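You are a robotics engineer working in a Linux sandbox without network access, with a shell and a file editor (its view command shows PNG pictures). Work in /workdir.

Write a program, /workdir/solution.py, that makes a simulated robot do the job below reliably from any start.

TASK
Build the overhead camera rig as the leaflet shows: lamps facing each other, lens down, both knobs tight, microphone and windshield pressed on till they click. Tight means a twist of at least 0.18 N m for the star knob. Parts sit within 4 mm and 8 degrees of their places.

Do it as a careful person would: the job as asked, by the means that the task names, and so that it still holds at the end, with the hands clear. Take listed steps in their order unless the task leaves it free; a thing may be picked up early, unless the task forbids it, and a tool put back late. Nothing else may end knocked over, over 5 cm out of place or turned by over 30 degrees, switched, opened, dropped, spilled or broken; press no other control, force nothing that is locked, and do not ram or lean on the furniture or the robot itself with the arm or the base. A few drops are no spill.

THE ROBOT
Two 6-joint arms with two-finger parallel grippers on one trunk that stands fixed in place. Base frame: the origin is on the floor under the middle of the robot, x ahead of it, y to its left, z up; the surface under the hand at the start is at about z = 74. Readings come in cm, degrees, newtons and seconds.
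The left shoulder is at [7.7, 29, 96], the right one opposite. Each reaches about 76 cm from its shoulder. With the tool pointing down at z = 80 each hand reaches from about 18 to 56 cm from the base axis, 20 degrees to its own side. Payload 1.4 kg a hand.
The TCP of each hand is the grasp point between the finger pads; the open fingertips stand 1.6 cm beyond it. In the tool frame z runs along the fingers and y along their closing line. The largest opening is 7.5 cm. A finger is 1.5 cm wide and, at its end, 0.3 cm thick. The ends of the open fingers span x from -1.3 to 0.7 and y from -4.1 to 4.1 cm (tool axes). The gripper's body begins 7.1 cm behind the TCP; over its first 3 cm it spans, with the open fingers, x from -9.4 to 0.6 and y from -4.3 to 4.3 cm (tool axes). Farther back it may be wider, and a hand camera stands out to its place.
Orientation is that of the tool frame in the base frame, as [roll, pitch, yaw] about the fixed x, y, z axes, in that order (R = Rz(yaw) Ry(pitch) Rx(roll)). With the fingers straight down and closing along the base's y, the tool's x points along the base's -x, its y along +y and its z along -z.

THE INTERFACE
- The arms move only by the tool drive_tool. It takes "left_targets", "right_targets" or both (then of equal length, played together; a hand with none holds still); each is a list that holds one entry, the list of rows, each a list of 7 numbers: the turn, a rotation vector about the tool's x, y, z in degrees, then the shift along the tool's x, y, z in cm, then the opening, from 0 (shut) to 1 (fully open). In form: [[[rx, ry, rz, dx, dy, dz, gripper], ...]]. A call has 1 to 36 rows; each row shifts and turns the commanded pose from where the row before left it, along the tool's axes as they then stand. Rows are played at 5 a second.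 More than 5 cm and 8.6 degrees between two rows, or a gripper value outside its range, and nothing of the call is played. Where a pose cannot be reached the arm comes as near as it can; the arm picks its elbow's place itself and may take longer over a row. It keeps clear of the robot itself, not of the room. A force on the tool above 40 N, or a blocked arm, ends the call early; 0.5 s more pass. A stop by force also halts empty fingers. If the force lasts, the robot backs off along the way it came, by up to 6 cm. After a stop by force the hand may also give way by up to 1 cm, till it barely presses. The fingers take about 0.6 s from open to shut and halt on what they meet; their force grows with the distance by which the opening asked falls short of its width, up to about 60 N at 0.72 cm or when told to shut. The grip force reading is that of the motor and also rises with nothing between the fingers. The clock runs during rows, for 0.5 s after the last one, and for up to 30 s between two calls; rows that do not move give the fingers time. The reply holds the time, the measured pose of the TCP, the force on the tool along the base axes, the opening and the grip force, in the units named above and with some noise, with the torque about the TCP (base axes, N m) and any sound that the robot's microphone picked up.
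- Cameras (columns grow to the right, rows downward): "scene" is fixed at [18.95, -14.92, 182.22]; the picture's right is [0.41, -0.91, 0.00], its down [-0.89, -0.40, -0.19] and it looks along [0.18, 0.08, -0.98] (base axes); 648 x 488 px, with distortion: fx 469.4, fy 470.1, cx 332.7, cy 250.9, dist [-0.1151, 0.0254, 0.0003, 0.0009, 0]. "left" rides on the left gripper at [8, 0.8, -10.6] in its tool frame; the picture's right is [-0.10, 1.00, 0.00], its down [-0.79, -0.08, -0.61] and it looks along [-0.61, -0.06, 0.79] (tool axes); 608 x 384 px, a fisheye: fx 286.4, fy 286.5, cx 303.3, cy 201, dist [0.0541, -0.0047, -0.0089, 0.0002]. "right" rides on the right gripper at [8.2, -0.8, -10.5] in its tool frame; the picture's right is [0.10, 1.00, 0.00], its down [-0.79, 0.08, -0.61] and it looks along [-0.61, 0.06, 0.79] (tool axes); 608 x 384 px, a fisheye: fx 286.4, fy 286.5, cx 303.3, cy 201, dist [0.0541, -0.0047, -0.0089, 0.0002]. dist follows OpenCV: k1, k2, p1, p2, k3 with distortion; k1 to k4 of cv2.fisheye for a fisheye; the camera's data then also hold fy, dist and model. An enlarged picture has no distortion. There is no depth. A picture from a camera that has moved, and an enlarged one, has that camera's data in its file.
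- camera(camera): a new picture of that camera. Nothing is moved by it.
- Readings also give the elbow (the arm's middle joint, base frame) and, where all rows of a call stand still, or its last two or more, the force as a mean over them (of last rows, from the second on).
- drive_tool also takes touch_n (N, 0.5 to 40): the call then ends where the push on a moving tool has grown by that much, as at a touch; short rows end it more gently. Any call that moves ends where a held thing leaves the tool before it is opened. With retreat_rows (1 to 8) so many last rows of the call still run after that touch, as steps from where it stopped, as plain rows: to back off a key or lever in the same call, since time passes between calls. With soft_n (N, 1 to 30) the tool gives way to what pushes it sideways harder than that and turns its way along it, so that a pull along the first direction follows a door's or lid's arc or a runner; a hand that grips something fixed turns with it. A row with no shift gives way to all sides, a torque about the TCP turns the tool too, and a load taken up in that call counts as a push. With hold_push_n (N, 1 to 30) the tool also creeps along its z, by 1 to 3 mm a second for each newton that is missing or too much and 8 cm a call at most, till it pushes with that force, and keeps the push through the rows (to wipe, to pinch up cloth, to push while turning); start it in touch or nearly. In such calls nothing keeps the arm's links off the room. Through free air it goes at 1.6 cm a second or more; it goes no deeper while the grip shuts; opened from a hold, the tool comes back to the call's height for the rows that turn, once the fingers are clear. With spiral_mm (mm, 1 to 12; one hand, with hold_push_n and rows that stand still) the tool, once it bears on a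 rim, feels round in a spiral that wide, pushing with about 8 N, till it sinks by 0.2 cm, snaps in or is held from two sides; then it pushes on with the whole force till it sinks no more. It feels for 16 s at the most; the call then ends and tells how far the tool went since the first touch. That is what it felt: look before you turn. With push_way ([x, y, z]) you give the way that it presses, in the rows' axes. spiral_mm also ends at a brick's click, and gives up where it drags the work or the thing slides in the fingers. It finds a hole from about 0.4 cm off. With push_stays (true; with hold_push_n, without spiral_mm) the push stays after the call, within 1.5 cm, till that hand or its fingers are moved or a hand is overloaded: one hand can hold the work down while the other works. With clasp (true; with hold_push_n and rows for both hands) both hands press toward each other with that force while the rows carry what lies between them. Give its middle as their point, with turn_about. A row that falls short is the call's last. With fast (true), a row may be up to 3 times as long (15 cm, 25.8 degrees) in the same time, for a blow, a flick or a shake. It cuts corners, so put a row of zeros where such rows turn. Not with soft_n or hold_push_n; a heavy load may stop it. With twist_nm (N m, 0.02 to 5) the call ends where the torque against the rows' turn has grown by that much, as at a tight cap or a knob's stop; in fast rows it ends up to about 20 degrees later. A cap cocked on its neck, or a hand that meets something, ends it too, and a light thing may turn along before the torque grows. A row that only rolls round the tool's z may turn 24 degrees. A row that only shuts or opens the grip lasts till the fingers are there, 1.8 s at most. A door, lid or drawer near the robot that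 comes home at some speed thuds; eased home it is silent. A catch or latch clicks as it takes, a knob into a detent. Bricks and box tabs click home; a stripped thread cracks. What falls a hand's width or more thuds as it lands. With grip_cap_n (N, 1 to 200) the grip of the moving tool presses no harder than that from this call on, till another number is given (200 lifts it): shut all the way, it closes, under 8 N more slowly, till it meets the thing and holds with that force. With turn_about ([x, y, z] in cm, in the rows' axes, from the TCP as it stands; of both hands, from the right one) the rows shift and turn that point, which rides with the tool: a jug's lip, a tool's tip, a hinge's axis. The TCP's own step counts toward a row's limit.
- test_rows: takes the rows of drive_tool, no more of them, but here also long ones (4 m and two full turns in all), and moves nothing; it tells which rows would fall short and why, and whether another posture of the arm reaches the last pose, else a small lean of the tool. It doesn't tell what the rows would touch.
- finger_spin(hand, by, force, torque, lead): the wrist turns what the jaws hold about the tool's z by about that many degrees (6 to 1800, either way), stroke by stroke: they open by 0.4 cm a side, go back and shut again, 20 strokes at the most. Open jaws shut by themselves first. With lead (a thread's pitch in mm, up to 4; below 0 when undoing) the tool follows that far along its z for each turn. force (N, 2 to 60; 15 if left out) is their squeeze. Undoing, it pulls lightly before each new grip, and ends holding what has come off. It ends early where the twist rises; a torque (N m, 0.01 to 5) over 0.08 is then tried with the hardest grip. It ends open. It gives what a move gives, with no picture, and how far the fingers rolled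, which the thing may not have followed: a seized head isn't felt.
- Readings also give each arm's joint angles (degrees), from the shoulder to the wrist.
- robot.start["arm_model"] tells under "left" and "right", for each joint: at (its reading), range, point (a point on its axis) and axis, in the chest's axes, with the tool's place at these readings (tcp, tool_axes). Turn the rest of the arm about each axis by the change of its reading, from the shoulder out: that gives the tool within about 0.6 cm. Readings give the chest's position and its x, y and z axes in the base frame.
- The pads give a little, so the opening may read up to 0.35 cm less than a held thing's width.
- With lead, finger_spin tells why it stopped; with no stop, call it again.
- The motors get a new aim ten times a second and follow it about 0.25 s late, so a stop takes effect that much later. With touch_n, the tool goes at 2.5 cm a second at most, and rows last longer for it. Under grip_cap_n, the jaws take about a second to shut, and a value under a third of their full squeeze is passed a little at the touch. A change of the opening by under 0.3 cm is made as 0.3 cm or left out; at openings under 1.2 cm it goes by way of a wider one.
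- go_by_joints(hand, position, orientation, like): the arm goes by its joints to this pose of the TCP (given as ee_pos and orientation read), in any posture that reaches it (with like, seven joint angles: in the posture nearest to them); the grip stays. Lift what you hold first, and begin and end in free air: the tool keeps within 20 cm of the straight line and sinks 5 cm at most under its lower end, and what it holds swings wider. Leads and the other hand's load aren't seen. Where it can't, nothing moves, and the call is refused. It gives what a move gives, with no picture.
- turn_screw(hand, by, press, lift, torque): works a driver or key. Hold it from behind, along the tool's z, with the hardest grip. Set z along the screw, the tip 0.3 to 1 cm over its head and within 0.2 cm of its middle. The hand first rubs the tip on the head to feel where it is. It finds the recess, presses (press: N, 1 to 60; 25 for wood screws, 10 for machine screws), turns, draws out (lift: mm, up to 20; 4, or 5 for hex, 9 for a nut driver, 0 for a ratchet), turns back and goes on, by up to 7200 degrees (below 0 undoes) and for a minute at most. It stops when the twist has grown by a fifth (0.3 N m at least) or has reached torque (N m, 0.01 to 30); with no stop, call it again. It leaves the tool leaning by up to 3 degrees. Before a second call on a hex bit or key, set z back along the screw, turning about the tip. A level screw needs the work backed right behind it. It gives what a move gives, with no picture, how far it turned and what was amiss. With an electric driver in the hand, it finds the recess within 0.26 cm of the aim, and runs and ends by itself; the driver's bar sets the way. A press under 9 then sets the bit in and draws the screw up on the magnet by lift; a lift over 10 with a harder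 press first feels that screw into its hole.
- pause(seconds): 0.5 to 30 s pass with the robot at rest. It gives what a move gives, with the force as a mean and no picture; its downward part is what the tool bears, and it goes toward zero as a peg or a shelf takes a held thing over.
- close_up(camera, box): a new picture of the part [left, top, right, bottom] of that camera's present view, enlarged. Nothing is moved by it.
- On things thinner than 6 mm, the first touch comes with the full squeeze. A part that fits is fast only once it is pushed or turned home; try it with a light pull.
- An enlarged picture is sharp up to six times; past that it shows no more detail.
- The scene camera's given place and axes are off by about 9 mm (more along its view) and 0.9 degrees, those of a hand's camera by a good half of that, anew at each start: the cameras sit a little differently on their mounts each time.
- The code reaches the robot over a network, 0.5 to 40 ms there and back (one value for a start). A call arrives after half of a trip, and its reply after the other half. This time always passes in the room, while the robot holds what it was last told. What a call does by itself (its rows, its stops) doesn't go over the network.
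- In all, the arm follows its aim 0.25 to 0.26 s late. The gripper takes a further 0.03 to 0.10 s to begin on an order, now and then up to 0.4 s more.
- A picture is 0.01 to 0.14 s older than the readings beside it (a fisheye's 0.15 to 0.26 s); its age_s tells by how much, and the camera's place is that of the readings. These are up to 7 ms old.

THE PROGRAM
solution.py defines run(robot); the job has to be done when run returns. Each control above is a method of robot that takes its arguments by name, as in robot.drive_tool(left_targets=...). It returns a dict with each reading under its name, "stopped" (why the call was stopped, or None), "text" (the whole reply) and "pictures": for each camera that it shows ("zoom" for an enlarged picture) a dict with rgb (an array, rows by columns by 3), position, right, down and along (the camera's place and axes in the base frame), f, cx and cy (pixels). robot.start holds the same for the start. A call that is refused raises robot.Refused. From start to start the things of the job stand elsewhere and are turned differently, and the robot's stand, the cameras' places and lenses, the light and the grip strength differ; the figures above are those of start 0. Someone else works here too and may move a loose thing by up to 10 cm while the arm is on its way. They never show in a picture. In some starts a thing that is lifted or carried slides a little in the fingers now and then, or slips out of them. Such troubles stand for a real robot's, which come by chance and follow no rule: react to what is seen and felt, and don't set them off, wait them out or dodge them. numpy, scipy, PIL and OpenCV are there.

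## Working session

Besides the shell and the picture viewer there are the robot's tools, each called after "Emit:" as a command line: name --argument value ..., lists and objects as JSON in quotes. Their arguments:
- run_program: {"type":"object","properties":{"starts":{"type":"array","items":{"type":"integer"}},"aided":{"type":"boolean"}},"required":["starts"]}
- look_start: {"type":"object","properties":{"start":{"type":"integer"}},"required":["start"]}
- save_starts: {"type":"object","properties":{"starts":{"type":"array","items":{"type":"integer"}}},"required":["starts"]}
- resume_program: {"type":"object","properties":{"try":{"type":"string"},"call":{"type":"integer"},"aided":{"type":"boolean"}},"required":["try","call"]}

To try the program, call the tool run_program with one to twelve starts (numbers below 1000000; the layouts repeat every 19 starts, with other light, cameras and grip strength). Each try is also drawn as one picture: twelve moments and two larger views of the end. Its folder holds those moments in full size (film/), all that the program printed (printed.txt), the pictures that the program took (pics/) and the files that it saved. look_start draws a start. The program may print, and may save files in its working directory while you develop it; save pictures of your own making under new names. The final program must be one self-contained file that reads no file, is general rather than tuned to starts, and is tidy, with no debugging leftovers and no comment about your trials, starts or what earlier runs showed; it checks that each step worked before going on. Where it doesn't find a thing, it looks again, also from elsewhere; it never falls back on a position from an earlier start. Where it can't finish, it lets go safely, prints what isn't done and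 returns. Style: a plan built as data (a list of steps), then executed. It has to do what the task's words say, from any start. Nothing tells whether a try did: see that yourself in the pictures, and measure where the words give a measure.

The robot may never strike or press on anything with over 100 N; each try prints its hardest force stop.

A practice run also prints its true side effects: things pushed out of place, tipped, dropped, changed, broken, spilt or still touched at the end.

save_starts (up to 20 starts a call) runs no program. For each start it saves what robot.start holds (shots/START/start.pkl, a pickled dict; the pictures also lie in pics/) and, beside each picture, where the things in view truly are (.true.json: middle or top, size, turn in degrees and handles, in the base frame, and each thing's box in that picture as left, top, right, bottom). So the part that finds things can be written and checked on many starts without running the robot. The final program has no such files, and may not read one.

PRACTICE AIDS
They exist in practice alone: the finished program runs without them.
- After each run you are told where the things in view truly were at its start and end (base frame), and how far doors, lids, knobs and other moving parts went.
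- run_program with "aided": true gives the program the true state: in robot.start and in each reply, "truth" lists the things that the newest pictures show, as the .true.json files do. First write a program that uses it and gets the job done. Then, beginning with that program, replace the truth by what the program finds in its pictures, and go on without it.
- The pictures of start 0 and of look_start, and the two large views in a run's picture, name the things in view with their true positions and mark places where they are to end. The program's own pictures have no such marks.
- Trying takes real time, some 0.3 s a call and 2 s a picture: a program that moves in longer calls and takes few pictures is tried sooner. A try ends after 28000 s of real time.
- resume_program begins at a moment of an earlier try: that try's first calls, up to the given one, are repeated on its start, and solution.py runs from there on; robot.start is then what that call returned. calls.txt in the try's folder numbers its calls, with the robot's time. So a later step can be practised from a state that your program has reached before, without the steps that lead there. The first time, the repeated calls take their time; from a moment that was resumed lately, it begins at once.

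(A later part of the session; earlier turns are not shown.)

Emit:
run_program --starts '[20,22,26]'

```text
start 20: the program ran to its end; ended at 84 s after 92 calls; force stops 0; side effects: none; picture: runs/010_start20/film.png
truly, at the start (base frame, cm): square post middle [46.8, 28.6, 83.0], turned -80.0 degrees; video lamp middle [29.9, 10.1, 78.0], turned 59.0 degrees; orange filter middle [52.2, -36.5, 77.5], turned -99.0 degrees; square post middle [48.0, 22.1, 83.0], turned -80.0 degrees; video lamp middle [35.8, -33.8, 78.0], turned 171.0 degrees; blue filter middle [53.3, -29.9, 77.5], turned -99.0 degrees; cross bar middle [28.8, -11.7, 74.5], turned 107.0 degrees; camera cradle middle [62.0, -26.1, 75.2], turned -170.0 degrees; little camera middle [60.5, 16.8, 75.9], turned 9.0 degrees; star knob middle [32.8, 25.3, 75.0], turned 110.0 degrees; star knob middle [35.7, 31.7, 75.0], turned -144.0 degrees; microphone middle [28.7, -34.7, 75.1], turned 74.0 degrees; windshield middle [42.6, -36.6, 75.5], turned -9.0 degrees; post block middle [47.4, 25.3, 75.4], turned -80.0 degrees; rig base middle [46.5, -6.0, 76.7], turned -90.0 degrees
truly, at the end (base frame, cm): square post middle [46.8, 28.6, 83.0], turned -80.0 degrees; video lamp middle [29.9, 10.1, 78.0], turned 59.0 degrees; orange filter middle [52.2, -36.5, 77.5], turned -99.0 degrees; square post middle [48.0, 22.1, 83.0], turned -80.0 degrees; video lamp middle [35.8, -33.8, 78.0], turned 171.0 degrees; blue filter middle [53.3, -29.9, 77.5], turned -99.0 degrees; cross bar middle [28.8, -11.7, 74.5], turned 107.0 degrees; camera cradle middle [62.0, -26.1, 75.2], turned -170.0 degrees; little camera middle [60.5, 16.8, 75.9], turned 9.0 degrees; star knob middle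 [32.8, 25.3, 75.0], turned 110.0 degrees; star knob middle [35.7, 31.7, 75.0], turned -144.0 degrees; microphone middle [28.7, -34.7, 75.1], turned 74.0 degrees; windshield middle [42.6, -36.6, 75.5], turned -9.0 degrees; post block middle [47.4, 25.3, 75.4], turned -80.0 degrees; filter block middle [52.9, -33.2, 75.1], turned -99.0 degrees; white candle middle [53.0, 50.8, 78.7], turned -90.0 degrees

start 22: the program ran to its end; ended at 541 s after 457 calls; force stops 0; side effects: rig filter r is still touched; picture: runs/010_start22/film.png
truly, at the start (base frame, cm): square post middle [60.2, 26.3, 83.0], turned -111.0 degrees; video lamp middle [40.0, 25.1, 78.0], turned -140.0 degrees; orange filter middle [56.5, -29.3, 77.5], turned -72.0 degrees; square post middle [57.9, 20.2, 83.0], turned -111.0 degrees; video lamp middle [35.8, -33.3, 78.0], turned 31.0 degrees; blue filter middle [54.5, -23.0, 77.5], turned -72.0 degrees; cross bar middle [30.7, -3.3, 74.5], turned -88.0 degrees; camera cradle middle [38.9, -25.7, 75.2], turned -169.0 degrees; little camera middle [54.9, 36.0, 75.9], turned 44.0 degrees; star knob middle [30.2, 28.4, 75.0], turned -80.0 degrees; star knob middle [47.1, 26.9, 75.0], turned -112.0 degrees; microphone middle [59.5, -10.8, 75.1], turned 148.0 degrees; windshield middle [56.5, -39.6, 75.5], turned -92.0 degrees; rig base middle [46.5, -1.0, 76.7], turned -90.0 degrees; filter block middle [55.7, -26.1, 75.1], turned -72.0 degrees; post block middle [59.1, 23.2, 75.4], turned -111.0 degrees
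truly, at the end (base frame, cm): square post middle [60.0, 26.2, 83.0], turned -113.0 degrees; video lamp middle [42.7, 5.4, 77.2], turned 18.0 degrees; orange filter middle [34.7, 12.9, 74.1], turned 20.0 degrees; square post middle [48.4, -14.0, 84.0], turned 180.0 degrees; video lamp middle [43.1, -12.9, 79.9], turned -178.0 degrees; blue filter middle [8.7, -12.8, 7.4], turned 34.0 degrees; cross bar middle [30.7, -3.3, 74.5], turned -88.0 degrees; camera cradle middle [38.9, -25.7, 75.2], turned -169.0 degrees; little camera middle [54.9, 36.0, 75.9], turned 44.0 degrees; star knob middle [30.2, 28.4, 75.0], turned -80.0 degrees; star knob middle [47.1, 26.9, 75.0], turned -112.0 degrees; microphone middle [59.9, -5.3, 75.1], turned 86.0 degrees; windshield middle [60.0, 1.7, 75.4], turned 138.0 degrees; white candle middle [53.0, 55.8, 78.7], turned -90.0 degrees; post block middle [58.7, 23.2, 75.4], turned -113.0 degrees; red candle middle [53.0, 59.4, 78.7], turned -90.0 degrees

start 26: the program ran to its end; ended at 485 s after 434 calls; force stops 1, the hardest at 48 N; side effects: none; picture: runs/010_start26/film.png
truly, at the start (base frame, cm): square post middle [51.3, 17.9, 83.0], turned -99.0 degrees; video lamp middle [39.0, 20.7, 78.0], turned -152.0 degrees; orange filter middle [50.0, -38.9, 77.5], turned -90.0 degrees; square post middle [50.3, 11.4, 83.0], turned -99.0 degrees; video lamp middle [59.1, -14.4, 78.0], turned -99.0 degrees; blue filter middle [49.9, -32.3, 77.5], turned -90.0 degrees; cross bar middle [25.5, -9.8, 74.5], turned -100.0 degrees; camera cradle middle [25.1, -34.8, 75.2], turned 122.0 degrees; little camera middle [27.7, 29.0, 75.9], turned -168.0 degrees; star knob middle [50.2, 26.4, 75.0],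 turned -58.0 degrees; star knob middle [59.8, 3.6, 75.0], turned -135.0 degrees; microphone middle [33.9, -34.0, 75.1], turned -167.0 degrees; windshield middle [35.7, -43.3, 75.5], turned 105.0 degrees; rig base middle [41.5, -11.0, 76.7], turned -90.0 degrees; post block middle [50.8, 14.6, 75.4], turned -99.0 degrees; filter block middle [50.1, -35.6, 75.1], turned -90.0 degrees
truly, at the end (base frame, cm): square post middle [51.2, 17.7, 83.0], turned -99.0 degrees; video lamp middle [35.9, 1.1, 79.6], turned 0.0 degrees; orange filter middle [35.8, 0.2, 83.1], turned 1.0 degrees; square post middle [43.3, -24.0, 84.0], turned -90.0 degrees; video lamp middle [35.9, -23.0, 79.6], turned -180.0 degrees; blue filter middle [35.8, -22.2, 84.5], turned 0.0 degrees; cross bar middle [25.5, -9.8, 74.5], turned -100.0 degrees; camera cradle middle [25.1, -34.8, 75.2], turned 122.0 degrees; little camera middle [27.7, 29.0, 75.9], turned -168.0 degrees; star knob middle [50.2, 26.4, 75.0], turned -58.0 degrees; star knob middle [59.8, 3.6, 75.0], turned -135.0 degrees; microphone middle [48.1, -18.0, 78.6], turned 106.0 degrees; windshield middle [48.1, -18.0, 81.3], turned -89.0 degrees; filter block middle [49.9, -35.9, 75.1], turned -89.0 degrees; white candle middle [48.0, 45.8, 78.7], turned -90.0 degrees; rig base middle [41.5, -11.0, 76.7], turned -90.0 degrees
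```

```bash
cd /workdir && cat runs/010_start26/log.txt | grep -v "score" | cut -c1-260
```

```text
[48 33s] left 7 [ 0.33 -0.01 -0.04 -0.3  -0.39 -0.25  0.69  0.35 -1.48 -0.83 -0.    2.5   0.    0.06  0.06  0.19  0.55 -0.   -0.02 -0.09 -1.25 -0.28  0.36  0.37] [0.14 0.11 0.2  0.13 0.15 0.16]
[48 33s] right 7 [-0.34  0.01  0.29  0.35 -0.24 -0.21 -0.6  -0.13 -0.31 -1.2   0.6   0.44  0.    0.07  0.07  0.19  0.64 -0.   -0.21  0.33 -0.8  -0.2   0.16 -0.14] [0.17 0.32 0.08 0.36 0.2  0.3 ]
[48 33s] rig [ 41.61 -11.71] -0.92
[48 33s] post block [50.28 13.89] 0.22
[48 33s] filter block [ 49.86 -36.47] 0.36
[48 33s]       trials [0. 0.]
[48 33s]       trials [0. 0.]
[48 33s]       trials [0. 0.]
[48 33s] cradle None 0
[48 33s]       trials [0.84 0.57 0.5 ]
[48 33s] windshield [ 35.81 -45.82] 0.66
[48 33s] cross bar [ 25.79 -10.28] 0.64
[48 33s]       trials [0.71 0.56 0.24 0.36]
[48 33s]       trials [0.17 0.25 0.2  0.25 0.19 0.48 0.19 0.13]
[48 33s]       trials [0.2  0.28 0.18 0.24 0.15 0.47 0.26 0.27]
[48 33s]       trials [0.68 0.6  0.19 0.16 0.21 0.12 0.23 0.28 0.22 0.33]
[48 33s] lamp [39.7  19.98] 0.43
[48 33s]       trials [0.17 0.25 0.2  0.25 0.19 0.48 0.19 0.13]
[48 33s]       trials [0.2  0.28 0.18 0.24 0.15 0.47 0.26 0.27]
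[48 33s]       trials [0.68 0.6  0.19 0.16 0.21 0.12 0.23 0.28 0.22 0.33]
[48 33s]       trials [0.11 0.09 0.2  0.19]
[48 33s] lamp [ 59.16 -15.58] 0.32
[48 33s]       trials [0.43 0.54 0.33 0.52 0.55 0.73]
[48 33s]       trials [0.25 0.27 0.28 0.29 0.   0.24]
[48 33s]       trials [0.27 0.39 0.39 0.22 0.24 0.25]
[48 33s]       trials [0.41 0.36 0.32 0.5  0.22 0.22]
[48 33s] camera [28.25 30.25] 0.57
[48 33s]       trials [0.81 0.32]
[48 33s]       trials [0.  0.2]
[48 33s]       trials [0.34 0.25 0.28]
[48 33s]       trials [0.44 0.2  0.25]
[48 33s] microphone [ 36.66 -34.07] 0.63
[48 33s]       trials [0.68 0.44]
[48 33s]       trials [0.63 0.43]
[48 33s] star knob [50.95 25.47] 0.49
[48 33s]       trials [0.63 0.43]
[48 33s] star knob [59.93  2.49] 0.44
[48 33s] blue filter [ 49.9  -33.19] 0.88
[48 33s]       trials [0.22 0.25 0.31 0.27]
[48 33s]       trials [0.3  0.29 0.48 0.45]
[48 33s]       trials [0.25 0.25 0.18 0.18]
[48 33s]       trials [0.34 0.34 0.21 0.2 ]
[48 33s] orange filter [ 49.79 -39.86] 0.71
[48 33s]       trials [0.31 0.28]
[48 33s]       trials [0.25 0.32]
[48 33s]       trials [0.28 0.36]
[48 33s]       trials [0.34 0.37]
[48 33s] post [50.76 10.44] 0.8
[48 33s]       trials [0.31 0.28]
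[48 33s]       trials [0.25 0.32]
[48 33s]       trials [0.28 0.35]
[48 33s]       trials [0.32 0.39]
[48 33s] post [51.91 16.97] 0.8
[48 33s]    checkpoint
[48 33s] == microphone
[52 54s]    measure microphone [0.73] moved [ 0.01 -0.02 -0.08 -1.37  0.   -0.17] left [ 0.04  0.02  0.01 -0.07  0.13  0.01] right [-0.02 -0.03 -0.02  0.06 -0.02  0.05]
[52 54s]    leg right 9.09 width 2.8 lean 3.01 100.0 hold [0.61 0.   0.66] via [ 44.   -50.98  75.5 ]
[56 58s]    measure microphone [0.72] moved [ 0.01 -0.22 -0.11 -0.22 -0.01 -0.03] left [ 0.02  0.05 -0.06 -0.09  0.05 -0.13] right [-0.05 -0.12 -0.06  0.05 -0.13  0.16]
[57 60s]       settle [ 1.98 -1.06  0.98] 0.4 [-0.4 -0.7  0.5]
[58 61s]       settle [2.21 0.25 1.31] 0.39 [0.1 0.  0.6]
[59 62s]       settle [-1.45  0.31 -0.08] 0.13 [-0.6 -0.6  0.6]
[60 64s]       settle [ 0.11 -0.43  1.21] 0.17 [ 0.3 -0.6 -0.9]
[61 65s]    shut 2.69 for 2.8
[62 66s]    best pose 1.1
[65 70s]    measure microphone [0.81] moved [ 0.15  0.02 -0.02  1.47 -0.06 -0.32] left [ 0.02 -0.02  0.02  0.01  0.1   0.08] right [ 0.01  0.05 -0.06  0.02 -0.19 -0.02]
[66 72s]       settle [-1.78 -0.11 -2.06] 0.2 [ 0.5 -0.3  0.2]
[67 73s]       settle [-0.48 -0.34  0.81] 0.2 [0.7 1.1 1.4]
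[74 82s]    measure microphone [0.69] moved [ 0.   -0.2   0.04 -1.02  0.    0.13] left [-0.01  0.07  0.01 -0.25 -0.01 -0.14] right [-0.01 -0.01 -0.05  0.11 -0.06  0.06]
[74 82s]    leg right 4.44 width 1.4 lean 42.0 55.0 hold [1.1  0.   5.48] via None
[78 86s]    measure microphone [0.74] moved [-0.   -0.12 -0.03 -0.23  0.02  0.03] left [0.01 0.   0.01 0.04 0.02 0.09] right [-0.14 -0.13 -0.08 -0.12 -0.31 -0.03]
[79 88s]       settle [ 0.58  0.24 -0.43] 0.69 [-0.7  0.3  0.4]
[80 89s]    shut 1.26 for 1.4
[81 91s]    best pose 1.68
[84 97s]    measure microphone [0.73 0.92] moved [-0.12  0.    0.08  0.17  0.91 -0.12] left [ 0.04  0.11 -0.03  0.13 -0.06 -0.09] right [ 0.16  0.13 -0.19  0.13  1.07  0.68]
[84 97s]    line up 2.3 [-0.42 -0.1   1.03 -1.41  2.23 -0.6 ]
[85 99s]       settle [-0.38  0.18  0.25] 0.2 [ 0.5 -0.1  0.8]
[86 100s]       settle [ 0.01 -0.03  0.55] 0.23 [ 0.4 -0.8  0. ]
[88 100s]    measure microphone [0.73 0.92] moved [ 0.    0.    0.02  0.06  0.01 -0.18] left [ 0.03 -0.01  0.04  0.01 -0.04  0.01] right [-0.35  0.07  0.35 -0.73  0.85 -0.38]
[88 100s]    line up 0.35 [-0.17  0.15 -0.49  0.85  1.07 -0.47]
[89 102s]       settle [1.68 1.11 3.44] 0.87 [ 2.1  1.  -1.2]
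[90 103s]       settle [1.49 0.6  2.74] 0.61 [-0.6 -0.3 -0.7]
[91 104s]       settle [-0.08 -0.33 -0.26] 0.31 [ 0.9  1.2 -1.7]
[92 105s]       settle [-0.44 -0.16 -1.76] 0.34 [-1.  -1.2 -0.7]
[93 106s]       settle [-0.54 -0.37 -2.15] 0.34 [-1.3 -1.8 -0.2]
[95 106s]    measure microphone [0.73 0.91] moved [-0.   -0.   -0.01 -0.06  0.01 -0.06] left [ 0.02  0.    0.03  0.01 -0.03  0.01] right [-0.17 -0.02  0.06 -0.    0.54 -0.22]
[95 106s]    line up 0.35 [-0.01 -0.1   0.05 -0.19  0.69  0.02]
[96 108s]       settle [-0.3  -0.86  1.07] 0.11 [ 0.9  0.2 -0.8]
[97 109s]       settle [-0.09 -0.15  1.65] 0.15 [ 1.   1.7 -0.8]
[98 110s]       settle [0.33 0.41 0.72] 0.23 [ 1.2  1.2 -0.9]
[99 111s]       settle [-0.35 -0.13 -0.83] 0.49 [ 1.6  1.5 -2.3]
[100 112s]       settle [ 0.35  0.03 -1.29] 0.12 [-0.7 -0.2 -1. ]
[102 112s]    measure microphone [0.72 0.94] moved [ 0.   -0.01  0.01 -0.07  0.01 -0.11] left [ 0.01  0.01  0.03  0.02 -0.03  0.01] right [-0.1  -0.02 -0.07  0.1   0.26 -0.18]
[102 112s]    line up 0.35 [ 0.11  0.    0.1  -0.1   0.26  0.12]
[103 114s]       settle [ 0.13 -0.66 -0.37] 0.35 [ 0.3 -1.1 -0.4]
[104 115s]       settle [-0.26 -0.15 -0.41] 0.24 [-1.  -0.9 -0.7]
[105 116s]       settle [-0.35 -0.15 -0.62] 0.14 [0.  0.4 0.1]
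[106 117s]       settle [-0.26 -0.45 -0.6 ] 0.14 [-1.5 -0.5  0.6]
[107 118s]       settle [-0.36 -0.22  0.18] 0.26 [0.5 0.5 0.7]
[109 118s]    measure microphone [0.71 0.93] moved [-0.   -0.   -0.   -0.01 -0.   -0.08] left [ 0.01  0.    0.01  0.   -0.01  0.01] right [-0.06  0.01 -0.   -0.02  0.15 -0.14]
[109 118s]    line up 0.35 [ 0.04 -0.05 -0.06 -0.1   0.   -0.03]
[110 120s]       settle [0.16 0.01 0.8 ] 0.04 [ 0.3  1.4 -0.9]
[111 121s]       settle [0.76 0.1  1.  ] 0.14 [ 0.7  1.8 -0.8]
[112 122s]       settle [0.66 0.41 0.98] 0.14 [ 0.1  1.1 -0.2]
[113 123s]       settle [ 0.17 -0.14 -0.27] 0.24 [-0.9 -1.3 -0.7]
[115 123s]    measure microphone [0.72 0.92] moved [-0.   -0.   -0.01 -0.01 -0.02 -0.29] left [ 0.01  0.    0.02  0.01 -0.02  0.  ] right [-0.07 -0.03  0.02 -0.03 -0.01 -0.09]
[115 123s]    line up 0.35 [ 0.03  0.01 -0.05  0.29  0.08 -0.3 ]
[115 123s]    checkpoint
[116 126s]    pushed [-0.14  0.01 -0.41  0.56  1.39  0.09] [-2.  -0.6  4.9]
[117 129s]    pressed [-0.77  0.02 -0.72  3.75  8.36  1.49] [-13.8  -6.9  26.6]
[121 132s]    measure microphone [0.49 0.87] moved [ 0.05  0.24  0.05 -0.72 -1.91 -1.26] left [ 0.05  0.02 -0.07 -0.02 -0.07  0.06] right [ 0.41 -0.01  0.54 -0.85  0.71 -0.01]
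[121 132s]    seated True [-0.71  0.26 -0.66  2.97  6.48  0.22]
[121 132s]    checkpoint
[121 132s] == windshield
[126 138s]    measure windshield [0.83] moved [ 0.01 -0.11 -0.55 -1.03 -0.02  0.01] left [ 0.01  0.11 -0.1  -0.11 -0.11 -0.08] right [ 0.29 -0.25 -0.39  0.27  0.88  0.01]
[126 138s]    leg right 5.64 width 3.0 lean 44.99 45.0 hold [0.46 0.   1.88] via None
[130 144s]    measure windshield [0.81] moved [ 0.   -0.14  0.12  0.02 -0.06  0.01] left [ 0.03  0.1  -0.09 -0.06 -0.02 -0.02] right [-0.32 -0.11  0.08 -0.06 -0.31  0.1 ]
[131 146s]       settle [4.9  0.3  0.24] 0.7 [-1.5  0.   0.8]
[132 147s]       settle [-2.71  0.12  0.28] 0.24 [-0.8  0.7  0.9]
[133 148s]       settle [ 0.61 -0.82  1.48] 0.35 [ 0.3 -0.5 -1.8]
[134 150s]       settle [ 0.83 -0.32  0.99] 0.36 [ 1.  -0.5 -0.8]
[135 151s]       settle [ 0.14 -0.12  0.3 ] 0.34 [-0.8 -0.1 -0.6]
[136 152s]    shut 2.86 for 3.0
[137 154s]    best pose 1.84
[140 158s]    measure windshield [0.75 0.25 0.95] moved [ 0.04  0.01  0.06 -0.31 -0.14 -0.28] left [ 0.1   0.09 -0.11  0.16  0.24 -0.19] right [-0.14 -0.07 -0.42 -0.38 -0.15  0.08]
[140 158s]    line up 2.3 [ 0.71  0.16  0.6   0.63 -0.8  -1.  ]
[141 160s]       settle [-0.93 -0.63 -4.49] 0.69 [-2.6  1.   1.6]
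[142 161s]       settle [-1.93 -1.32 -4.3 ] 1.13 [ 1.  -1.2  2.6]
[143 162s]       settle [-1.46 -1.83 -3.93] 1.14 [0.5 0.3 3.7]
[144 163s]       settle [-0.95 -0.93 -3.52] 0.61 [-0.3  0.   4.2]
[145 165s]       settle [-1.57 -1.22 -3.36] 0.65 [1.6 0.1 5.1]
[147 165s]    measure windshield [0.76 0.29 0.93] moved [-0.    0.    0.24  0.86  2.11 -1.38] left [ 0.04  0.    0.09  0.02 -0.08  0.05] right [-0.3   0.16  0.1   1.04 -1.16  1.  ]
[147 165s]    line up 0.35 [ 0.07  0.28  0.29 -0.23  1.43 -1.74]
[148 166s]       settle [-0.43 -0.42 -2.28] 0.68 [-1.7  0.1  3.9]
[149 167s]       settle [-0.63 -0.52 -2.32] 0.39 [ 3.7 -0.9  5. ]
[150 168s]       settle [-0.35 -0.82 -2.  ] 0.78 [ 0.5 -0.7  6.6]
[151 169s]       settle [-0.54 -0.71 -1.85] 0.23 [-1.8 -0.2  5.8]
[152 170s]       settle [-0.74 -0.51 -1.86] 0.23 [-0.6 -0.5  6.6]
[154 170s]    measure windshield [0.76 0.4  0.93] moved [-0.    0.02 -0.07  0.23 -0.52 -0.83] left [-0.01  0.01  0.08  0.03 -0.02  0.02] right [ 0.02  0.04 -0.09  0.17  0.13  0.18]
[154 170s]    line up 0.35 [ 0.04  0.06  0.18  0.78  0.11 -0.89]
[155 172s]       settle [-0.75 -0.44 -1.61] 0.42 [-1.2  0.9  7.1]
[156 173s]       settle [-0.94 -0.34 -1.57] 0.29 [-1.5  0.6  7.8]
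[157 174s]       settle [-1.06 -1.04 -1.77] 0.33 [1.6 0.  8.1]
[158 175s]       settle [-0.17 -1.27 -1.7 ] 0.5 [ 3.1 -1.3  8.6]
[159 176s]       settle [-0.73 -0.24 -1.4 ] 0.44 [1.7 0.3 9.1]
[161 176s]    measure windshield [0.77 0.42 0.93] moved [ 0.    0.06 -0.09  1.27 -0.91 -0.97] left [-0.03  0.02  0.15  0.07 -0.02  0.03] right [ 0.05  0.02 -0.07  0.26  0.08  0.08]
[161 176s]    line up 0.35 [ 0.04  0.11  0.14  1.28 -0.17 -1.  ]
[162 178s]       settle [-1.32  0.13 -1.27] 0.6 [-1.7  0.9  8.1]
[163 179s]       settle [-1.39 -0.18 -1.11] 0.37 [-0.4  0.7  9. ]
[164 180s]       settle [-1.19 -0.38 -1.2 ] 0.27 [ 0.3 -0.4  9.2]
[165 181s]       settle [-1.2  -0.08 -1.22] 0.3 [ 1.9 -0.2 10.1]
[166 182s]       settle [-1.09 -0.08 -1.02] 0.3 [-0.3  0.4 10. ]
[168 182s]    measure windshield [0.76 0.45 0.92] moved [-0.02 -0.01  0.01 -0.24  0.6  -0.21] left [-0.02  0.05  0.04  0.05  0.01  0.01] right [-0.04  0.08 -0.03  0.03  0.07  0.12]
[168 182s]    line up 0.35 [ 0.03  0.15  0.1   0.22  0.87 -0.37]
[169 184s]       settle [-1.1  -0.21 -0.98] 0.94 [ 1.  -0.6 10.1]
[170 185s]       settle [-0.61 -0.22 -0.99] 0.59 [ 2.5 -0.6 10.4]
[171 186s]       settle [-0.52 -0.02 -1.01] 0.29 [ 1.8  0.2 11. ]
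[172 187s]       settle [-0.23 -0.22 -0.93] 0.29 [ 2.3 -0.5 11.2]
[173 188s]       settle [-0.26 -0.42 -0.95] 0.21 [ 2.7  0.4 11.3]
[175 188s]    measure windshield [0.77 0.48 0.91] moved [-0.02  0.02 -0.04  0.39  0.29  0.02] left [-0.01  0.03  0.03  0.04 -0.    0.01] right [-0.14  0.08 -0.13  0.07 -0.2   0.24]
[175 188s]    line up 0.35 [ 0.14  0.17  0.05 -0.19 -0.12 -0.03]
[176 190s]       settle [-1.43  0.59 -0.78] 0.37 [ 2.1 -1.1 11.3]
[177 191s]       settle [-1.12  0.58 -0.78] 0.24 [ 0.  -0.9 11.6]
[178 192s]       settle [-0.83  0.27 -0.78] 0.3 [-0.2  0.3 12.1]
[179 193s]       settle [-0.34  0.15 -0.92] 0.37 [ 2.4 -0.1 11.3]
[180 194s]       settle [ 0.26 -0.16 -0.74] 0.15 [ 2.5 -0.8 12.4]
[180 194s]    checkpoint
[181 198s]    pushed [ 0.87 -0.34  0.51 -0.16 -4.09  0.51] [2.7 0.6 7.8]
[182 201s]    >> heard: snap, snap
[182 201s]    pressed [ 0.49 -0.01 -0.02 -0.65  2.93 -1.04] [-4.5 -3.1 24. ]
[183 202s]    >> stops so far: 1, the hardest at 48 N | stopped in row 1 (right hand): the force on the tool passed its limit at 48 N (the readings are from after the stop); the commanded pose is now the measured one
[184 204s]    >> stops so far: 1, the hardest at 48 N
[186 204s]    measure windshield [0.8  0.4  0.89] moved [ 0.1   0.02  0.07 -4.05  2.54 -0.94] left [ 0.   -0.06  0.11  0.04 -0.03  0.12] right [-0.22  0.2   0.27  1.59 -0.82  0.68]
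[186 204s]    seated True [ 0.6   0.01  0.05 -4.7   5.5  -1.89]
[186 204s]    checkpoint
[186 204s] == right lamp
[187 205s]    >> stops so far: 1, the hardest at 48 N
[188 208s]    >> stops so far: 1, the hardest at 48 N
[190 208s]       trials [0.84 0.48]
[190 208s]    measure lamp [0.82] moved [ 0.31 -0.4  -0.    0.13  0.06  2.64] left [ 0.03  0.08 -0.08 -0.26 -0.06  0.04] right [-0.08 -0.02 -0.13 -0.01 -0.43 -0.15]
[190 208s]    leg right 3.81 width 5.0 lean 24.97 25.0 hold [-0.    0.26  6.66] via None
[191 210s]    >> stops so far: 1, the hardest at 48 N
[192 213s]    >> stops so far: 1, the hardest at 48 N
[194 213s]    measure lamp [0.89] moved [ 0.04  0.   -0.    0.12 -0.06 -0.14] left [ 0.04  0.04 -0.06 -0.01 -0.    0.03] right [-0.4  -0.07 -0.28 -0.19 -0.58  0.02]
[195 215s]    >> stops so far: 1, the hardest at 48 N
[195 215s]       settle [-0.57 -2.54 -0.76] 0.56 [-2.9 -0.3  0. ]
[196 216s]    >> stops so far: 1, the hardest at 48 N
[196 216s]       settle [-0.56 -0.44 -0.02] 0.19 [-2.2 -0.7  0.7]
[197 218s]    >> stops so far: 1, the hardest at 48 N
[197 218s]       settle [-0.56 -0.34 -0.02] 0.19 [-0.9 -0.2  0.5]
[198 219s]    >> stops so far: 1, the hardest at 48 N
[198 219s]    shut 4.93 for 5.0
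[199 221s]    >> stops so far: 1, the hardest at 48 N
[199 221s]    best pose 2.65
[200 224s]    >> stops so far: 1, the hardest at 48 N
[202 224s]    measure lamp [0.88 0.9 ] moved [-0.06  0.02  0.03  0.69  0.63  0.42] left [ 0.03  0.04 -0.06  0.31  0.13  0.02] right [-0.13 -0.12 -0.04 -0.64 -0.02  0.24]
[202 224s]    line up 2.3 [ 0.15  0.08  0.82  1.26 -0.92  0.74]
[203 226s]    >> stops so far: 1, the hardest at 48 N
[203 226s]       settle [-2.41  1.35  0.68] 0.42 [-0.1  0.1  0.9]
[204 227s]    >> stops so far: 1, the hardest at 48 N
[204 227s]       settle [1.02 0.86 3.5 ] 0.2 [ 1.9  0.2 -0.9]
[205 228s]    >> stops so far: 1, the hardest at 48 N
[205 228s]       settle [ 1.73 -0.27  1.74] 0.46 [-0.1  0.  -0.9]
[206 229s]    >> stops so far: 1, the hardest at 48 N
[206 229s]       settle [ 0.27 -0.53 -0.82] 0.04 [ 0.2 -0.6 -1.4]
[207 231s]    >> stops so far: 1, the hardest at 48 N
[207 231s]       settle [-0.03 -0.11 -0.82] 0.12 [-0.9  0.7 -1.4]
[209 231s]    measure lamp [0.87 0.91] moved [ 0.    0.01  0.    0.01  0.03 -0.05] left [ 0.03  0.01 -0.01 -0.   -0.06  0.08] right [-0.03  0.01  0.05 -0.2  -0.11  0.18]
[209 231s]    line up 0.35 [ 0.05 -0.04  0.05 -0.11 -0.28 -0.23]
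[210 232s]    >> stops so far: 1, the hardest at 48 N
[210 232s]       settle [-0.65 -0.12 -0.43] 0.43 [ 0.1  0.4 -0.6]
[211 233s]    >> stops so far: 1, the hardest at 48 N
[211 233s]       settle [-0.64  0.19 -0.34] 0.38 [-1.1 -1.  -1. ]
[212 234s]    >> stops so far: 1, the hardest at 48 N
< truncated lines 214-342 >
...t 48 N
[299 334s]       settle [ 0.66 -0.68  1.37] 0.41 [-1.4  0.  -0.8]
[300 335s]    >> stops so far: 1, the hardest at 48 N
[300 335s]       settle [-0.51  0.04  0.67] 0.31 [ 0.2  0.6 -0.9]
[301 336s]    >> stops so far: 1, the hardest at 48 N
[301 336s]    shut 0.24 for 0.3
[302 338s]    >> stops so far: 1, the hardest at 48 N
[303 340s]    >> stops so far: 1, the hardest at 48 N
[303 340s]    best pose 1.25
[304 343s]    >> stops so far: 1, the hardest at 48 N
[306 343s]    measure blue filter [0.76 0.82 0.94] moved [-0.15 -0.01  0.23 -0.1  -0.39  0.42] left [-0.01  0.18  0.02  0.11  0.09  0.1 ] right [ 0.05 -0.24 -0.01  0.07 -0.4   0.29]
[306 343s]    line up 2.3 [-0.03 -0.31  0.72  0.65 -1.66 -0.6 ]
[307 345s]    >> stops so far: 1, the hardest at 48 N
[307 345s]       settle [ 0.91 -0.64  1.76] 0.34 [-0.3 -1.  -0.6]
[308 346s]    >> stops so far: 1, the hardest at 48 N
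[308 346s]       settle [0.64 0.18 0.78] 0.28 [-2.3 -0.3 -0.2]
[309 347s]    >> stops so far: 1, the hardest at 48 N
[309 347s]       settle [-0.66  0.12 -0.52] 0.28 [-1.5 -0.1 -0.6]
[310 348s]    >> stops so far: 1, the hardest at 48 N
[310 348s]       settle [-0.66 -0.37 -0.52] 0.13 [0.  0.2 0. ]
[311 350s]    >> stops so far: 1, the hardest at 48 N
[311 350s]       settle [0.44 0.21 0.18] 0.13 [0.1 0.9 0.4]
[313 350s]    measure blue filter [0.8  0.79 0.93] moved [-0.01 -0.   -0.04 -0.04 -0.29 -0.08] left [ 0.03  0.15 -0.02  0.11 -0.06  0.07] right [ 0.01  0.18 -0.01  0.13  0.03 -0.21]
[313 350s]    line up 0.35 [-0.07  0.12 -0.06 -0.07 -0.19  0.5 ]
[314 351s]    >> stops so far: 1, the hardest at 48 N
[314 351s]       settle [ 0.7  -0.31  0.72] 0.17 [ 0.2  0.  -0.7]
[315 352s]    >> stops so far: 1, the hardest at 48 N
[315 352s]       settle [-0.49 -0.29 -0.68] 0.26 [-2.7 -1.3 -0.4]
[316 353s]    >> stops so far: 1, the hardest at 48 N
[316 353s]       settle [-0.49 -0.19 -0.16] 0.15 [-0.4  0.2  0.1]
[317 354s]    >> stops so far: 1, the hardest at 48 N
[317 354s]       settle [-0.49 -0.19 -0.16] 0.15 [ 0.8  0.1 -0.6]
[318 356s]    >> stops so far: 1, the hardest at 48 N
[318 356s]       settle [-0.49 -0.09  0.14] 0.15 [0.6 0.5 0.8]
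[320 356s]    measure blue filter [0.81 0.79 0.91] moved [ 0.01  0.   -0.01  0.04 -0.04 -0.05] left [ 0.03  0.1   0.04  0.1  -0.04  0.02] right [ 0.02  0.   -0.03  0.04 -0.1   0.05]
[320 356s]    line up 0.35 [ 0.03  0.    0.    0.18  0.   -0.05]
[320 356s]    checkpoint
[321 360s]    >> stops so far: 1, the hardest at 48 N
[321 360s]    pushed [ 0.01 -0.01  2.63  0.29 -0.6  -0.06] [0.4 0.2 5. ]
[322 364s]    >> stops so far: 1, the hardest at 48 N
[322 364s]    pressed [ 0.05 -0.01  1.9   0.29 -0.6  -0.06] [0.1 0.3 4.1]
[323 365s]    >> stops so far: 1, the hardest at 48 N
[324 367s]    >> stops so far: 1, the hardest at 48 N
[326 367s]    measure blue filter [0.78 0.78 0.94] moved [-0.07 -0.02 -0.05 -0.24  0.1   0.3 ] left [ 0.02  0.05  0.    0.05 -0.04  0.06] right [-0.03  0.01  0.06  0.02 -0.07  0.02]
[326 367s]    seated True [-0.01 -0.03  1.85  0.05 -0.5   0.24]
[326 367s]    checkpoint
[326 367s] == orange filter
[327 369s]    >> stops so far: 1, the hardest at 48 N
[328 371s]    >> stops so far: 1, the hardest at 48 N
[330 371s]    measure orange filter [0.78 0.89] moved [ 0.06 -0.04 -0.02 -1.17 -0.45  1.37] left [-0.1   0.12 -0.08 -0.08 -0.02 -0.24] right [-0.08 -0.03 -0.23  0.23 -0.58 -0.26]
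[330 371s]    leg right 2.93 width 0.3 lean 5.42 5.0 hold [-0.03  0.    5.9 ] via None
[331 372s]    >> stops so far: 1, the hardest at 48 N
[332 375s]    >> stops so far: 1, the hardest at 48 N
[334 375s]    measure orange filter [0.76 0.86] moved [ 0.03 -0.02  0.01 -0.52  0.34 -0.2 ] left [-0.02  0.   -0.02  0.04  0.08  0.19] right [-0.19  0.07 -0.35 -0.62 -0.76 -0.14]
[335 377s]    >> stops so far: 1, the hardest at 48 N
[335 377s]       settle [-1.41  1.56 -0.9 ] 0.23 [-2.1  0.4  0.1]
[336 378s]    >> stops so far: 1, the hardest at 48 N
[336 378s]       settle [-0.73  1.36  0.58] 0.24 [0.8 0.1 0.2]
[337 379s]    >> stops so far: 1, the hardest at 48 N
[337 379s]       settle [1.54 1.15 3.09] 0.3 [-4.4  2.3  0.9]
[338 380s]    >> stops so far: 1, the hardest at 48 N
[338 380s]       settle [ 0.13 -0.06  0.41] 0.27 [-3.4  1.  -0.7]
[339 382s]    >> stops so far: 1, the hardest at 48 N
[339 382s]    shut 0.24 for 0.3
[340 384s]    >> stops so far: 1, the hardest at 48 N
[341 385s]    >> stops so far: 1, the hardest at 48 N
[341 385s]    best pose 1.39
[342 390s]    >> stops so far: 1, the hardest at 48 N
[344 390s]    measure orange filter [0.8  0.87 0.95] moved [-0.23 -0.02  0.23 -0.17 -0.11 -0.29] left [-0.05  0.09 -0.17 -0.1   0.31 -0.34] right [-0.09 -0.22 -0.05 -0.2  -0.11  0.2 ]
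[344 390s]    line up 2.3 [-0.42 -0.28  0.68 -0.17 -0.7  -0.8 ]
[345 391s]    >> stops so far: 1, the hardest at 48 N
[345 391s]       settle [-1.37 -0.28 -0.07] 0.17 [-1.4 -0.5  0.1]
[346 393s]    >> stops so far: 1, the hardest at 48 N
[346 393s]       settle [-0.96 -0.39  1.13] 0.17 [ 0.5 -0.1  1.4]
[347 394s]    >> stops so far: 1, the hardest at 48 N
[347 394s]       settle [0.85 0.47 3.25] 0.49 [-1.2  0.  -0.9]
[348 395s]    >> stops so far: 1, the hardest at 48 N
[348 395s]       settle [0.14 0.09 0.64] 0.27 [ 0.7 -0.3 -1.1]
[349 396s]    >> stops so far: 1, the hardest at 48 N
[349 396s]       settle [ 0.03 -0.2   0.65] 0.27 [ 0.9 -0.1  0. ]
[351 396s]    measure orange filter [0.81 0.87 0.94] moved [ 0.01 -0.    0.   -0.05 -0.08  0.17] left [ 0.01  0.04 -0.05  0.02 -0.03  0.05] right [ 0.12  0.05  0.02 -0.09 -0.08 -0.22]
[351 396s]    line up 0.35 [-0.14  0.06 -0.08 -0.19  0.09  0.46]
[352 398s]    >> stops so far: 1, the hardest at 48 N
[352 398s]       settle [ 0.22 -1.21 -0.63] 0.39 [2.  2.5 0.4]
[353 399s]    >> stops so far: 1, the hardest at 48 N
[353 399s]       settle [ 0.23  0.9  -0.9 ] 0.13 [-1.5 -0.6 -0.8]
[354 400s]    >> stops so far: 1, the hardest at 48 N
[354 400s]       settle [-0.47  0.22 -1.92] 0.24 [-0.9 -0.9  0.3]
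[355 401s]    >> stops so far: 1, the hardest at 48 N
[355 401s]       settle [-0.77 -0.18 -0.93] 0.4 [0.4 0.7 1.2]
[356 402s]    >> stops so far: 1, the hardest at 48 N
[356 402s]       settle [-0.58 -0.09 -0.59] 0.04 [-0.2 -0.2 -0.5]
[358 402s]    measure orange filter [0.81 0.88 0.94] moved [ 0.    0.    0.01  0.02 -0.09 -0.04] left [-0.01  0.01 -0.02 -0.    0.02 -0.01] right [-0.   -0.02 -0.02  0.01 -0.1   0.04]
[358 402s]    line up 0.35 [ 0.07 -0.    0.1  -0.04 -0.19 -0.13]
[359 404s]    >> stops so far: 1, the hardest at 48 N
[359 404s]       settle [-0.1  -0.01 -1.07] 0.27 [-0.9 -0.8  0.2]
[360 405s]    >> stops so far: 1, the hardest at 48 N
[360 405s]       settle [-0.1   0.17  0.97] 0.28 [-0.7 -0.1 -0.1]
[361 406s]    >> stops so far: 1, the hardest at 48 N
[361 406s]       settle [-0.1  -0.23  1.17] 0.28 [ 1.   0.  -0.1]
[362 407s]    >> stops so far: 1, the hardest at 48 N
[362 407s]       settle [0.5  0.06 1.58] 0.44 [-0.1  0.   0.2]
[363 408s]    >> stops so far: 1, the hardest at 48 N
[363 408s]       settle [0.6  0.14 2.14] 0.38 [ 1.7  1.7 -0.2]
[365 408s]    measure orange filter [0.79 0.86 0.93] moved [-0.02 -0.01 -0.01  0.02  0.62 -0.16] left [-0.    0.01 -0.01  0.01  0.01 -0.02] right [-0.04 -0.07  0.03 -0.08  0.04  0.15]
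[365 408s]    line up 0.35 [-0.03 -0.11 -0.25 -0.25  0.58 -0.45]
[366 410s]    >> stops so far: 1, the hardest at 48 N
[366 410s]       settle [-0.33  0.35  0.29] 0.37 [2.2 0.7 0.5]
[367 411s]    >> stops so far: 1, the hardest at 48 N
[367 411s]       settle [-0.33  0.35  0.29] 0.37 [ 1.2  0.6 -0.8]
[368 412s]    >> stops so far: 1, the hardest at 48 N
[368 412s]       settle [ 0.18 -0.06 -1.39] 0.35 [-0.2  0.2 -1.3]
[369 413s]    >> stops so far: 1, the hardest at 48 N
[369 413s]       settle [ 0.28  0.24 -1.38] 0.26 [-1.6 -0.3 -0.6]
[370 414s]    >> stops so far: 1, the hardest at 48 N
[370 414s]       settle [ 0.08  0.04 -1.28] 0.35 [-1.7 -0.7 -0.3]
[372 414s]    measure orange filter [0.78 0.87 0.93] moved [ 0.02  0.    0.   -0.01 -0.08 -0.03] left [-0.01 -0.   -0.01 -0.01  0.01  0.  ] right [-0.03 -0.04 -0.02 -0.01 -0.    0.03]
[372 414s]    line up 0.35 [ 0.06 -0.02  0.15  0.15 -0.41  0.03]
[373 416s]    >> stops so far: 1, the hardest at 48 N
[373 416s]       settle [-0.94 -0.31 -0.55] 0.25 [-1.5 -1.5 -1.3]
[374 417s]    >> stops so far: 1, the hardest at 48 N
[374 417s]       settle [-0.24 -0.03  0.46] 0.2 [-1.7 -1.6 -0.1]
[375 418s]    >> stops so far: 1, the hardest at 48 N
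[375 418s]       settle [-0.54 -0.33  0.45] 0.22 [0.2 0.4 0.6]
[376 419s]    >> stops so far: 1, the hardest at 48 N
[376 419s]       settle [ 0.35 -0.44  1.67] 0.19 [ 1.4  1.2 -0.7]
[377 420s]    >> stops so far: 1, the hardest at 48 N
[377 420s]       settle [-0.05  0.07  1.57] 0.21 [ 0.8  0.7 -0.1]
[379 420s]    measure orange filter [0.78 0.86 0.93] moved [ 0.   -0.   -0.01 -0.02  0.    0.07] left [ 0.01  0.01  0.01  0.01 -0.01  0.  ] right [ 0.04  0.04  0.01  0.01 -0.02 -0.09]
[379 420s]    line up 0.35 [-0.04  0.04 -0.18 -0.02  0.19  0.05]
[380 422s]    >> stops so far: 1, the hardest at 48 N
[380 422s]       settle [0.88 0.49 0.43] 0.13 [ 0.2  0.6 -0.4]
[381 423s]    >> stops so far: 1, the hardest at 48 N
[381 423s]       settle [-0.03 -0.38 -1.97] 0.19 [-1.3 -1.3 -1.3]
[382 424s]    >> stops so far: 1, the hardest at 48 N
[382 424s]       settle [-0.02 -0.3  -1.88] 0.22 [-1.  -0.1  0.3]
[383 425s]    >> stops so far: 1, the hardest at 48 N
[383 425s]       settle [-1.02  0.33 -1.29] 0.41 [5.9 5.2 1.1]
[384 426s]    >> stops so far: 1, the hardest at 48 N
[384 426s]       settle [ 0.38 -0.01 -0.35] 0.22 [-0.8 -0.6  0.2]
[384 426s]    checkpoint
[385 431s]    >> stops so far: 1, the hardest at 48 N
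[385 431s]    pushed [-0.02  0.09  1.86  0.19 -0.41  0.06] [ 1.  -0.9  2.9]
[386 434s]    >> stops so far: 1, the hardest at 48 N
[386 434s]    pressed [ 0.02  0.08  0.54  0.19 -0.51  0.06] [ 0.7 -0.3  2.3]
[387 435s]    >> stops so far: 1, the hardest at 48 N
[388 437s]    >> stops so far: 1, the hardest at 48 N
[390 437s]    measure orange filter [0.8  0.86 0.95] moved [ 0.03 -0.07 -0.03 -0.31 -0.22  0.72] left [ 0.01 -0.01  0.02 -0.01 -0.03  0.03] right [-0.06 -0.06  0.04  0.1  -0.05  0.13]
[390 437s]    seated True [ 0.05  0.01  0.51 -0.12 -0.73  0.78]
[390 437s]    checkpoint
[390 437s] == right post
[391 440s]    >> stops so far: 1, the hardest at 48 N
[393 440s]    measure post [0.87 0.43] moved [-0.12  0.07  0.03 -0.48  0.17 -0.41] left [-0.06  0.   -0.    0.21  0.23 -0.15] right [ 0.12 -0.09  0.13 -0.   -0.19 -0.26]
[393 440s]    leg right 3.35 width 2 lean 44.59 45.0 hold [-0.86  0.    7.78] via None
[394 441s]    >> stops so far: 1, the hardest at 48 N
[395 444s]    >> stops so far: 1, the hardest at 48 N
[397 444s]    measure post [0.89 0.88] moved [-0.05  0.72  0.01 -0.53  0.13  0.08] left [ 0.01  0.05 -0.02 -0.13  0.04 -0.01] right [-0.03 -0.06 -0.15  0.39  0.23 -0.36]
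[398 446s]    >> stops so far: 1, the hardest at 48 N
[398 446s]       settle [-2.08 -0.62  0.01] 0.54 [-2.7 -2.  -0.4]
[399 448s]    >> stops so far: 1, the hardest at 48 N
[399 448s]       settle [0.12 0.16 2.89] 0.16 [3.  0.7 0.3]
[400 449s]    >> stops so far: 1, the hardest at 48 N
[400 449s]       settle [2.01 1.22 3.61] 0.77 [ 0.5 -0.7  0. ]
[401 450s]    >> stops so far: 1, the hardest at 48 N
[401 450s]       settle [-2.49 -1.75 -4.07] 0.49 [ 1.4  1.2 -0.2]
[402 451s]    >> stops so far: 1, the hardest at 48 N
[402 451s]       settle [-0.39 -0.46 -0.47] 0.23 [2.7 1.  0.2]
[403 452s]    >> stops so far: 1, the hardest at 48 N
[403 452s]    shut 1.94 for 2
[404 454s]    >> stops so far: 1, the hardest at 48 N
[404 454s]    best pose 1.47
[405 458s]    >> stops so far: 1, the hardest at 48 N
[407 458s]    measure post [0.89 0.9 ] moved [ 0.13 -0.    0.25  0.05 -0.89  0.07] left [ 0.1  -0.07  0.07 -0.08 -0.37  0.24] right [-0.05  0.11 -0.03 -0.01  0.38 -0.17]
[407 458s]    line up 2.3 [ 0.23 -0.29  0.28 -0.88 -0.81  0.34]
[408 460s]    >> stops so far: 1, the hardest at 48 N
[408 460s]       settle [ 2.72 -0.95 -2.8 ] 0.82 [ 0.   0.9 -0.2]
[409 461s]    >> stops so far: 1, the hardest at 48 N
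[409 461s]       settle [1.52 0.77 1.61] 0.55 [-1.2  0.3 -0.9]
[410 462s]    >> stops so far: 1, the hardest at 48 N
[410 462s]       settle [-2.78  0.61 -0.69] 0.28 [-1.3  0.8 -1.3]
[411 463s]    >> stops so far: 1, the hardest at 48 N
[411 463s]       settle [-0.29  0.08  1.71] 0.25 [ 1.6 -0.8 -0.5]
[412 464s]    >> stops so far: 1, the hardest at 48 N
[412 464s]       settle [0.62 0.27 1.41] 0.33 [ 1.8 -0.4 -1.2]
[414 464s]    measure post [0.85 0.88] moved [ 0.01  0.   -0.04  0.01  0.46  0.08] left [ 0.07  0.03  0.07  0.04 -0.09 -0.01] right [ 0.1  -0.03 -0.04  0.26  0.01 -0.02]
[414 464s]    line up 0.35 [-0.12 -0.   -0.22 -0.32  0.46  0.22]
[415 466s]    >> stops so far: 1, the hardest at 48 N
[415 466s]       settle [ 1.38 -0.14  0.56] 0.37 [-0.8  0.5 -1.3]
[416 467s]    >> stops so far: 1, the hardest at 48 N
[416 467s]       settle [ 0.59 -0.33 -0.23] 0.12 [-1.2  0.5 -2.4]
[417 468s]    >> stops so far: 1, the hardest at 48 N
[417 468s]       settle [-0.1   0.08 -0.73] 0.11 [-1.4  1.  -1.4]
[418 469s]    >> stops so far: 1, the hardest at 48 N
[418 469s]       settle [-0.1   0.08 -0.73] 0.11 [-1.5  0.7 -0.8]
[419 470s]    >> stops so far: 1, the hardest at 48 N
[419 470s]       settle [-0.6  -0.21 -0.93] 0.12 [ 0.3  0.2 -1.3]
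[421 470s]    measure post [0.87 0.87] moved [ 0.   -0.01 -0.01 -0.02 -0.04 -0.01] left [ 0.06  0.04  0.05  0.05 -0.08  0.02] right [-0.05  0.03  0.01  0.02 -0.04 -0.09]
[421 470s]    line up 0.35 [ 0.08 -0.05  0.12 -0.2  -0.12  0.08]
[422 472s]    >> stops so far: 1, the hardest at 48 N
[422 472s]       settle [ 0.1  -0.74 -0.66] 0.25 [-0.3  0.5 -1.3]
[423 473s]    >> stops so far: 1, the hardest at 48 N
[423 473s]       settle [ 0.1   0.06 -0.66] 0.22 [-0.8  0.  -0.4]
[425 473s]    measure post [0.86 0.91] moved [ 0.01  0.   -0.01 -0.01  0.01 -0.02] left [ 0.05  0.04  0.05  0.05 -0.07  0.01] right [-0.02 -0.    0.01  0.01 -0.03 -0.03]
[425 473s]    line up 0.35 [ 0.02 -0.01  0.06 -0.17  0.06  0.14]
[425 473s]    checkpoint
[426 478s]    >> stops so far: 1, the hardest at 48 N
[426 478s]    pushed [ 0.15 -0.09 -0.03 -0.25 -0.15 -0.03] [-0.6 -1.1  4.9]
[427 479s]    >> stops so far: 1, the hardest at 48 N
[428 480s]    >> stops so far: 1, the hardest at 48 N
[430 480s]    measure post [0.86 0.9 ] moved [-0.08  0.12  0.08  0.4   0.54  0.04] left [ 0.06  0.03  0.05  0.06 -0.05 -0.03] right [-0.06 -0.    0.03 -0.02  0.08 -0.1 ]
[430 480s]    seated True [0.06 0.03 0.05 0.15 0.4  0.01]
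[430 480s]    checkpoint
[430 480s] == left post
[431 483s]    >> stops so far: 1, the hardest at 48 N
[433 483s]    measure post [0.93 0.96] moved [-0.01  1.06  0.04 -0.79 -0.05  0.4 ] left [-0.05  0.   -0.11 -0.16 -0.11  0.08] right [ 0.02 -0.02 -0.04  0.23  0.07 -0.18]
[433 483s]    leg left 2.23 width 2 lean 14.9 15.0 hold [-0.34  0.   10.39] via None
[434 484s]    >> stops so far: 1, the hardest at 48 N
[434 484s] MISHAP there is no free way for the arm
```

View /workdir/runs/010_start26/film.png

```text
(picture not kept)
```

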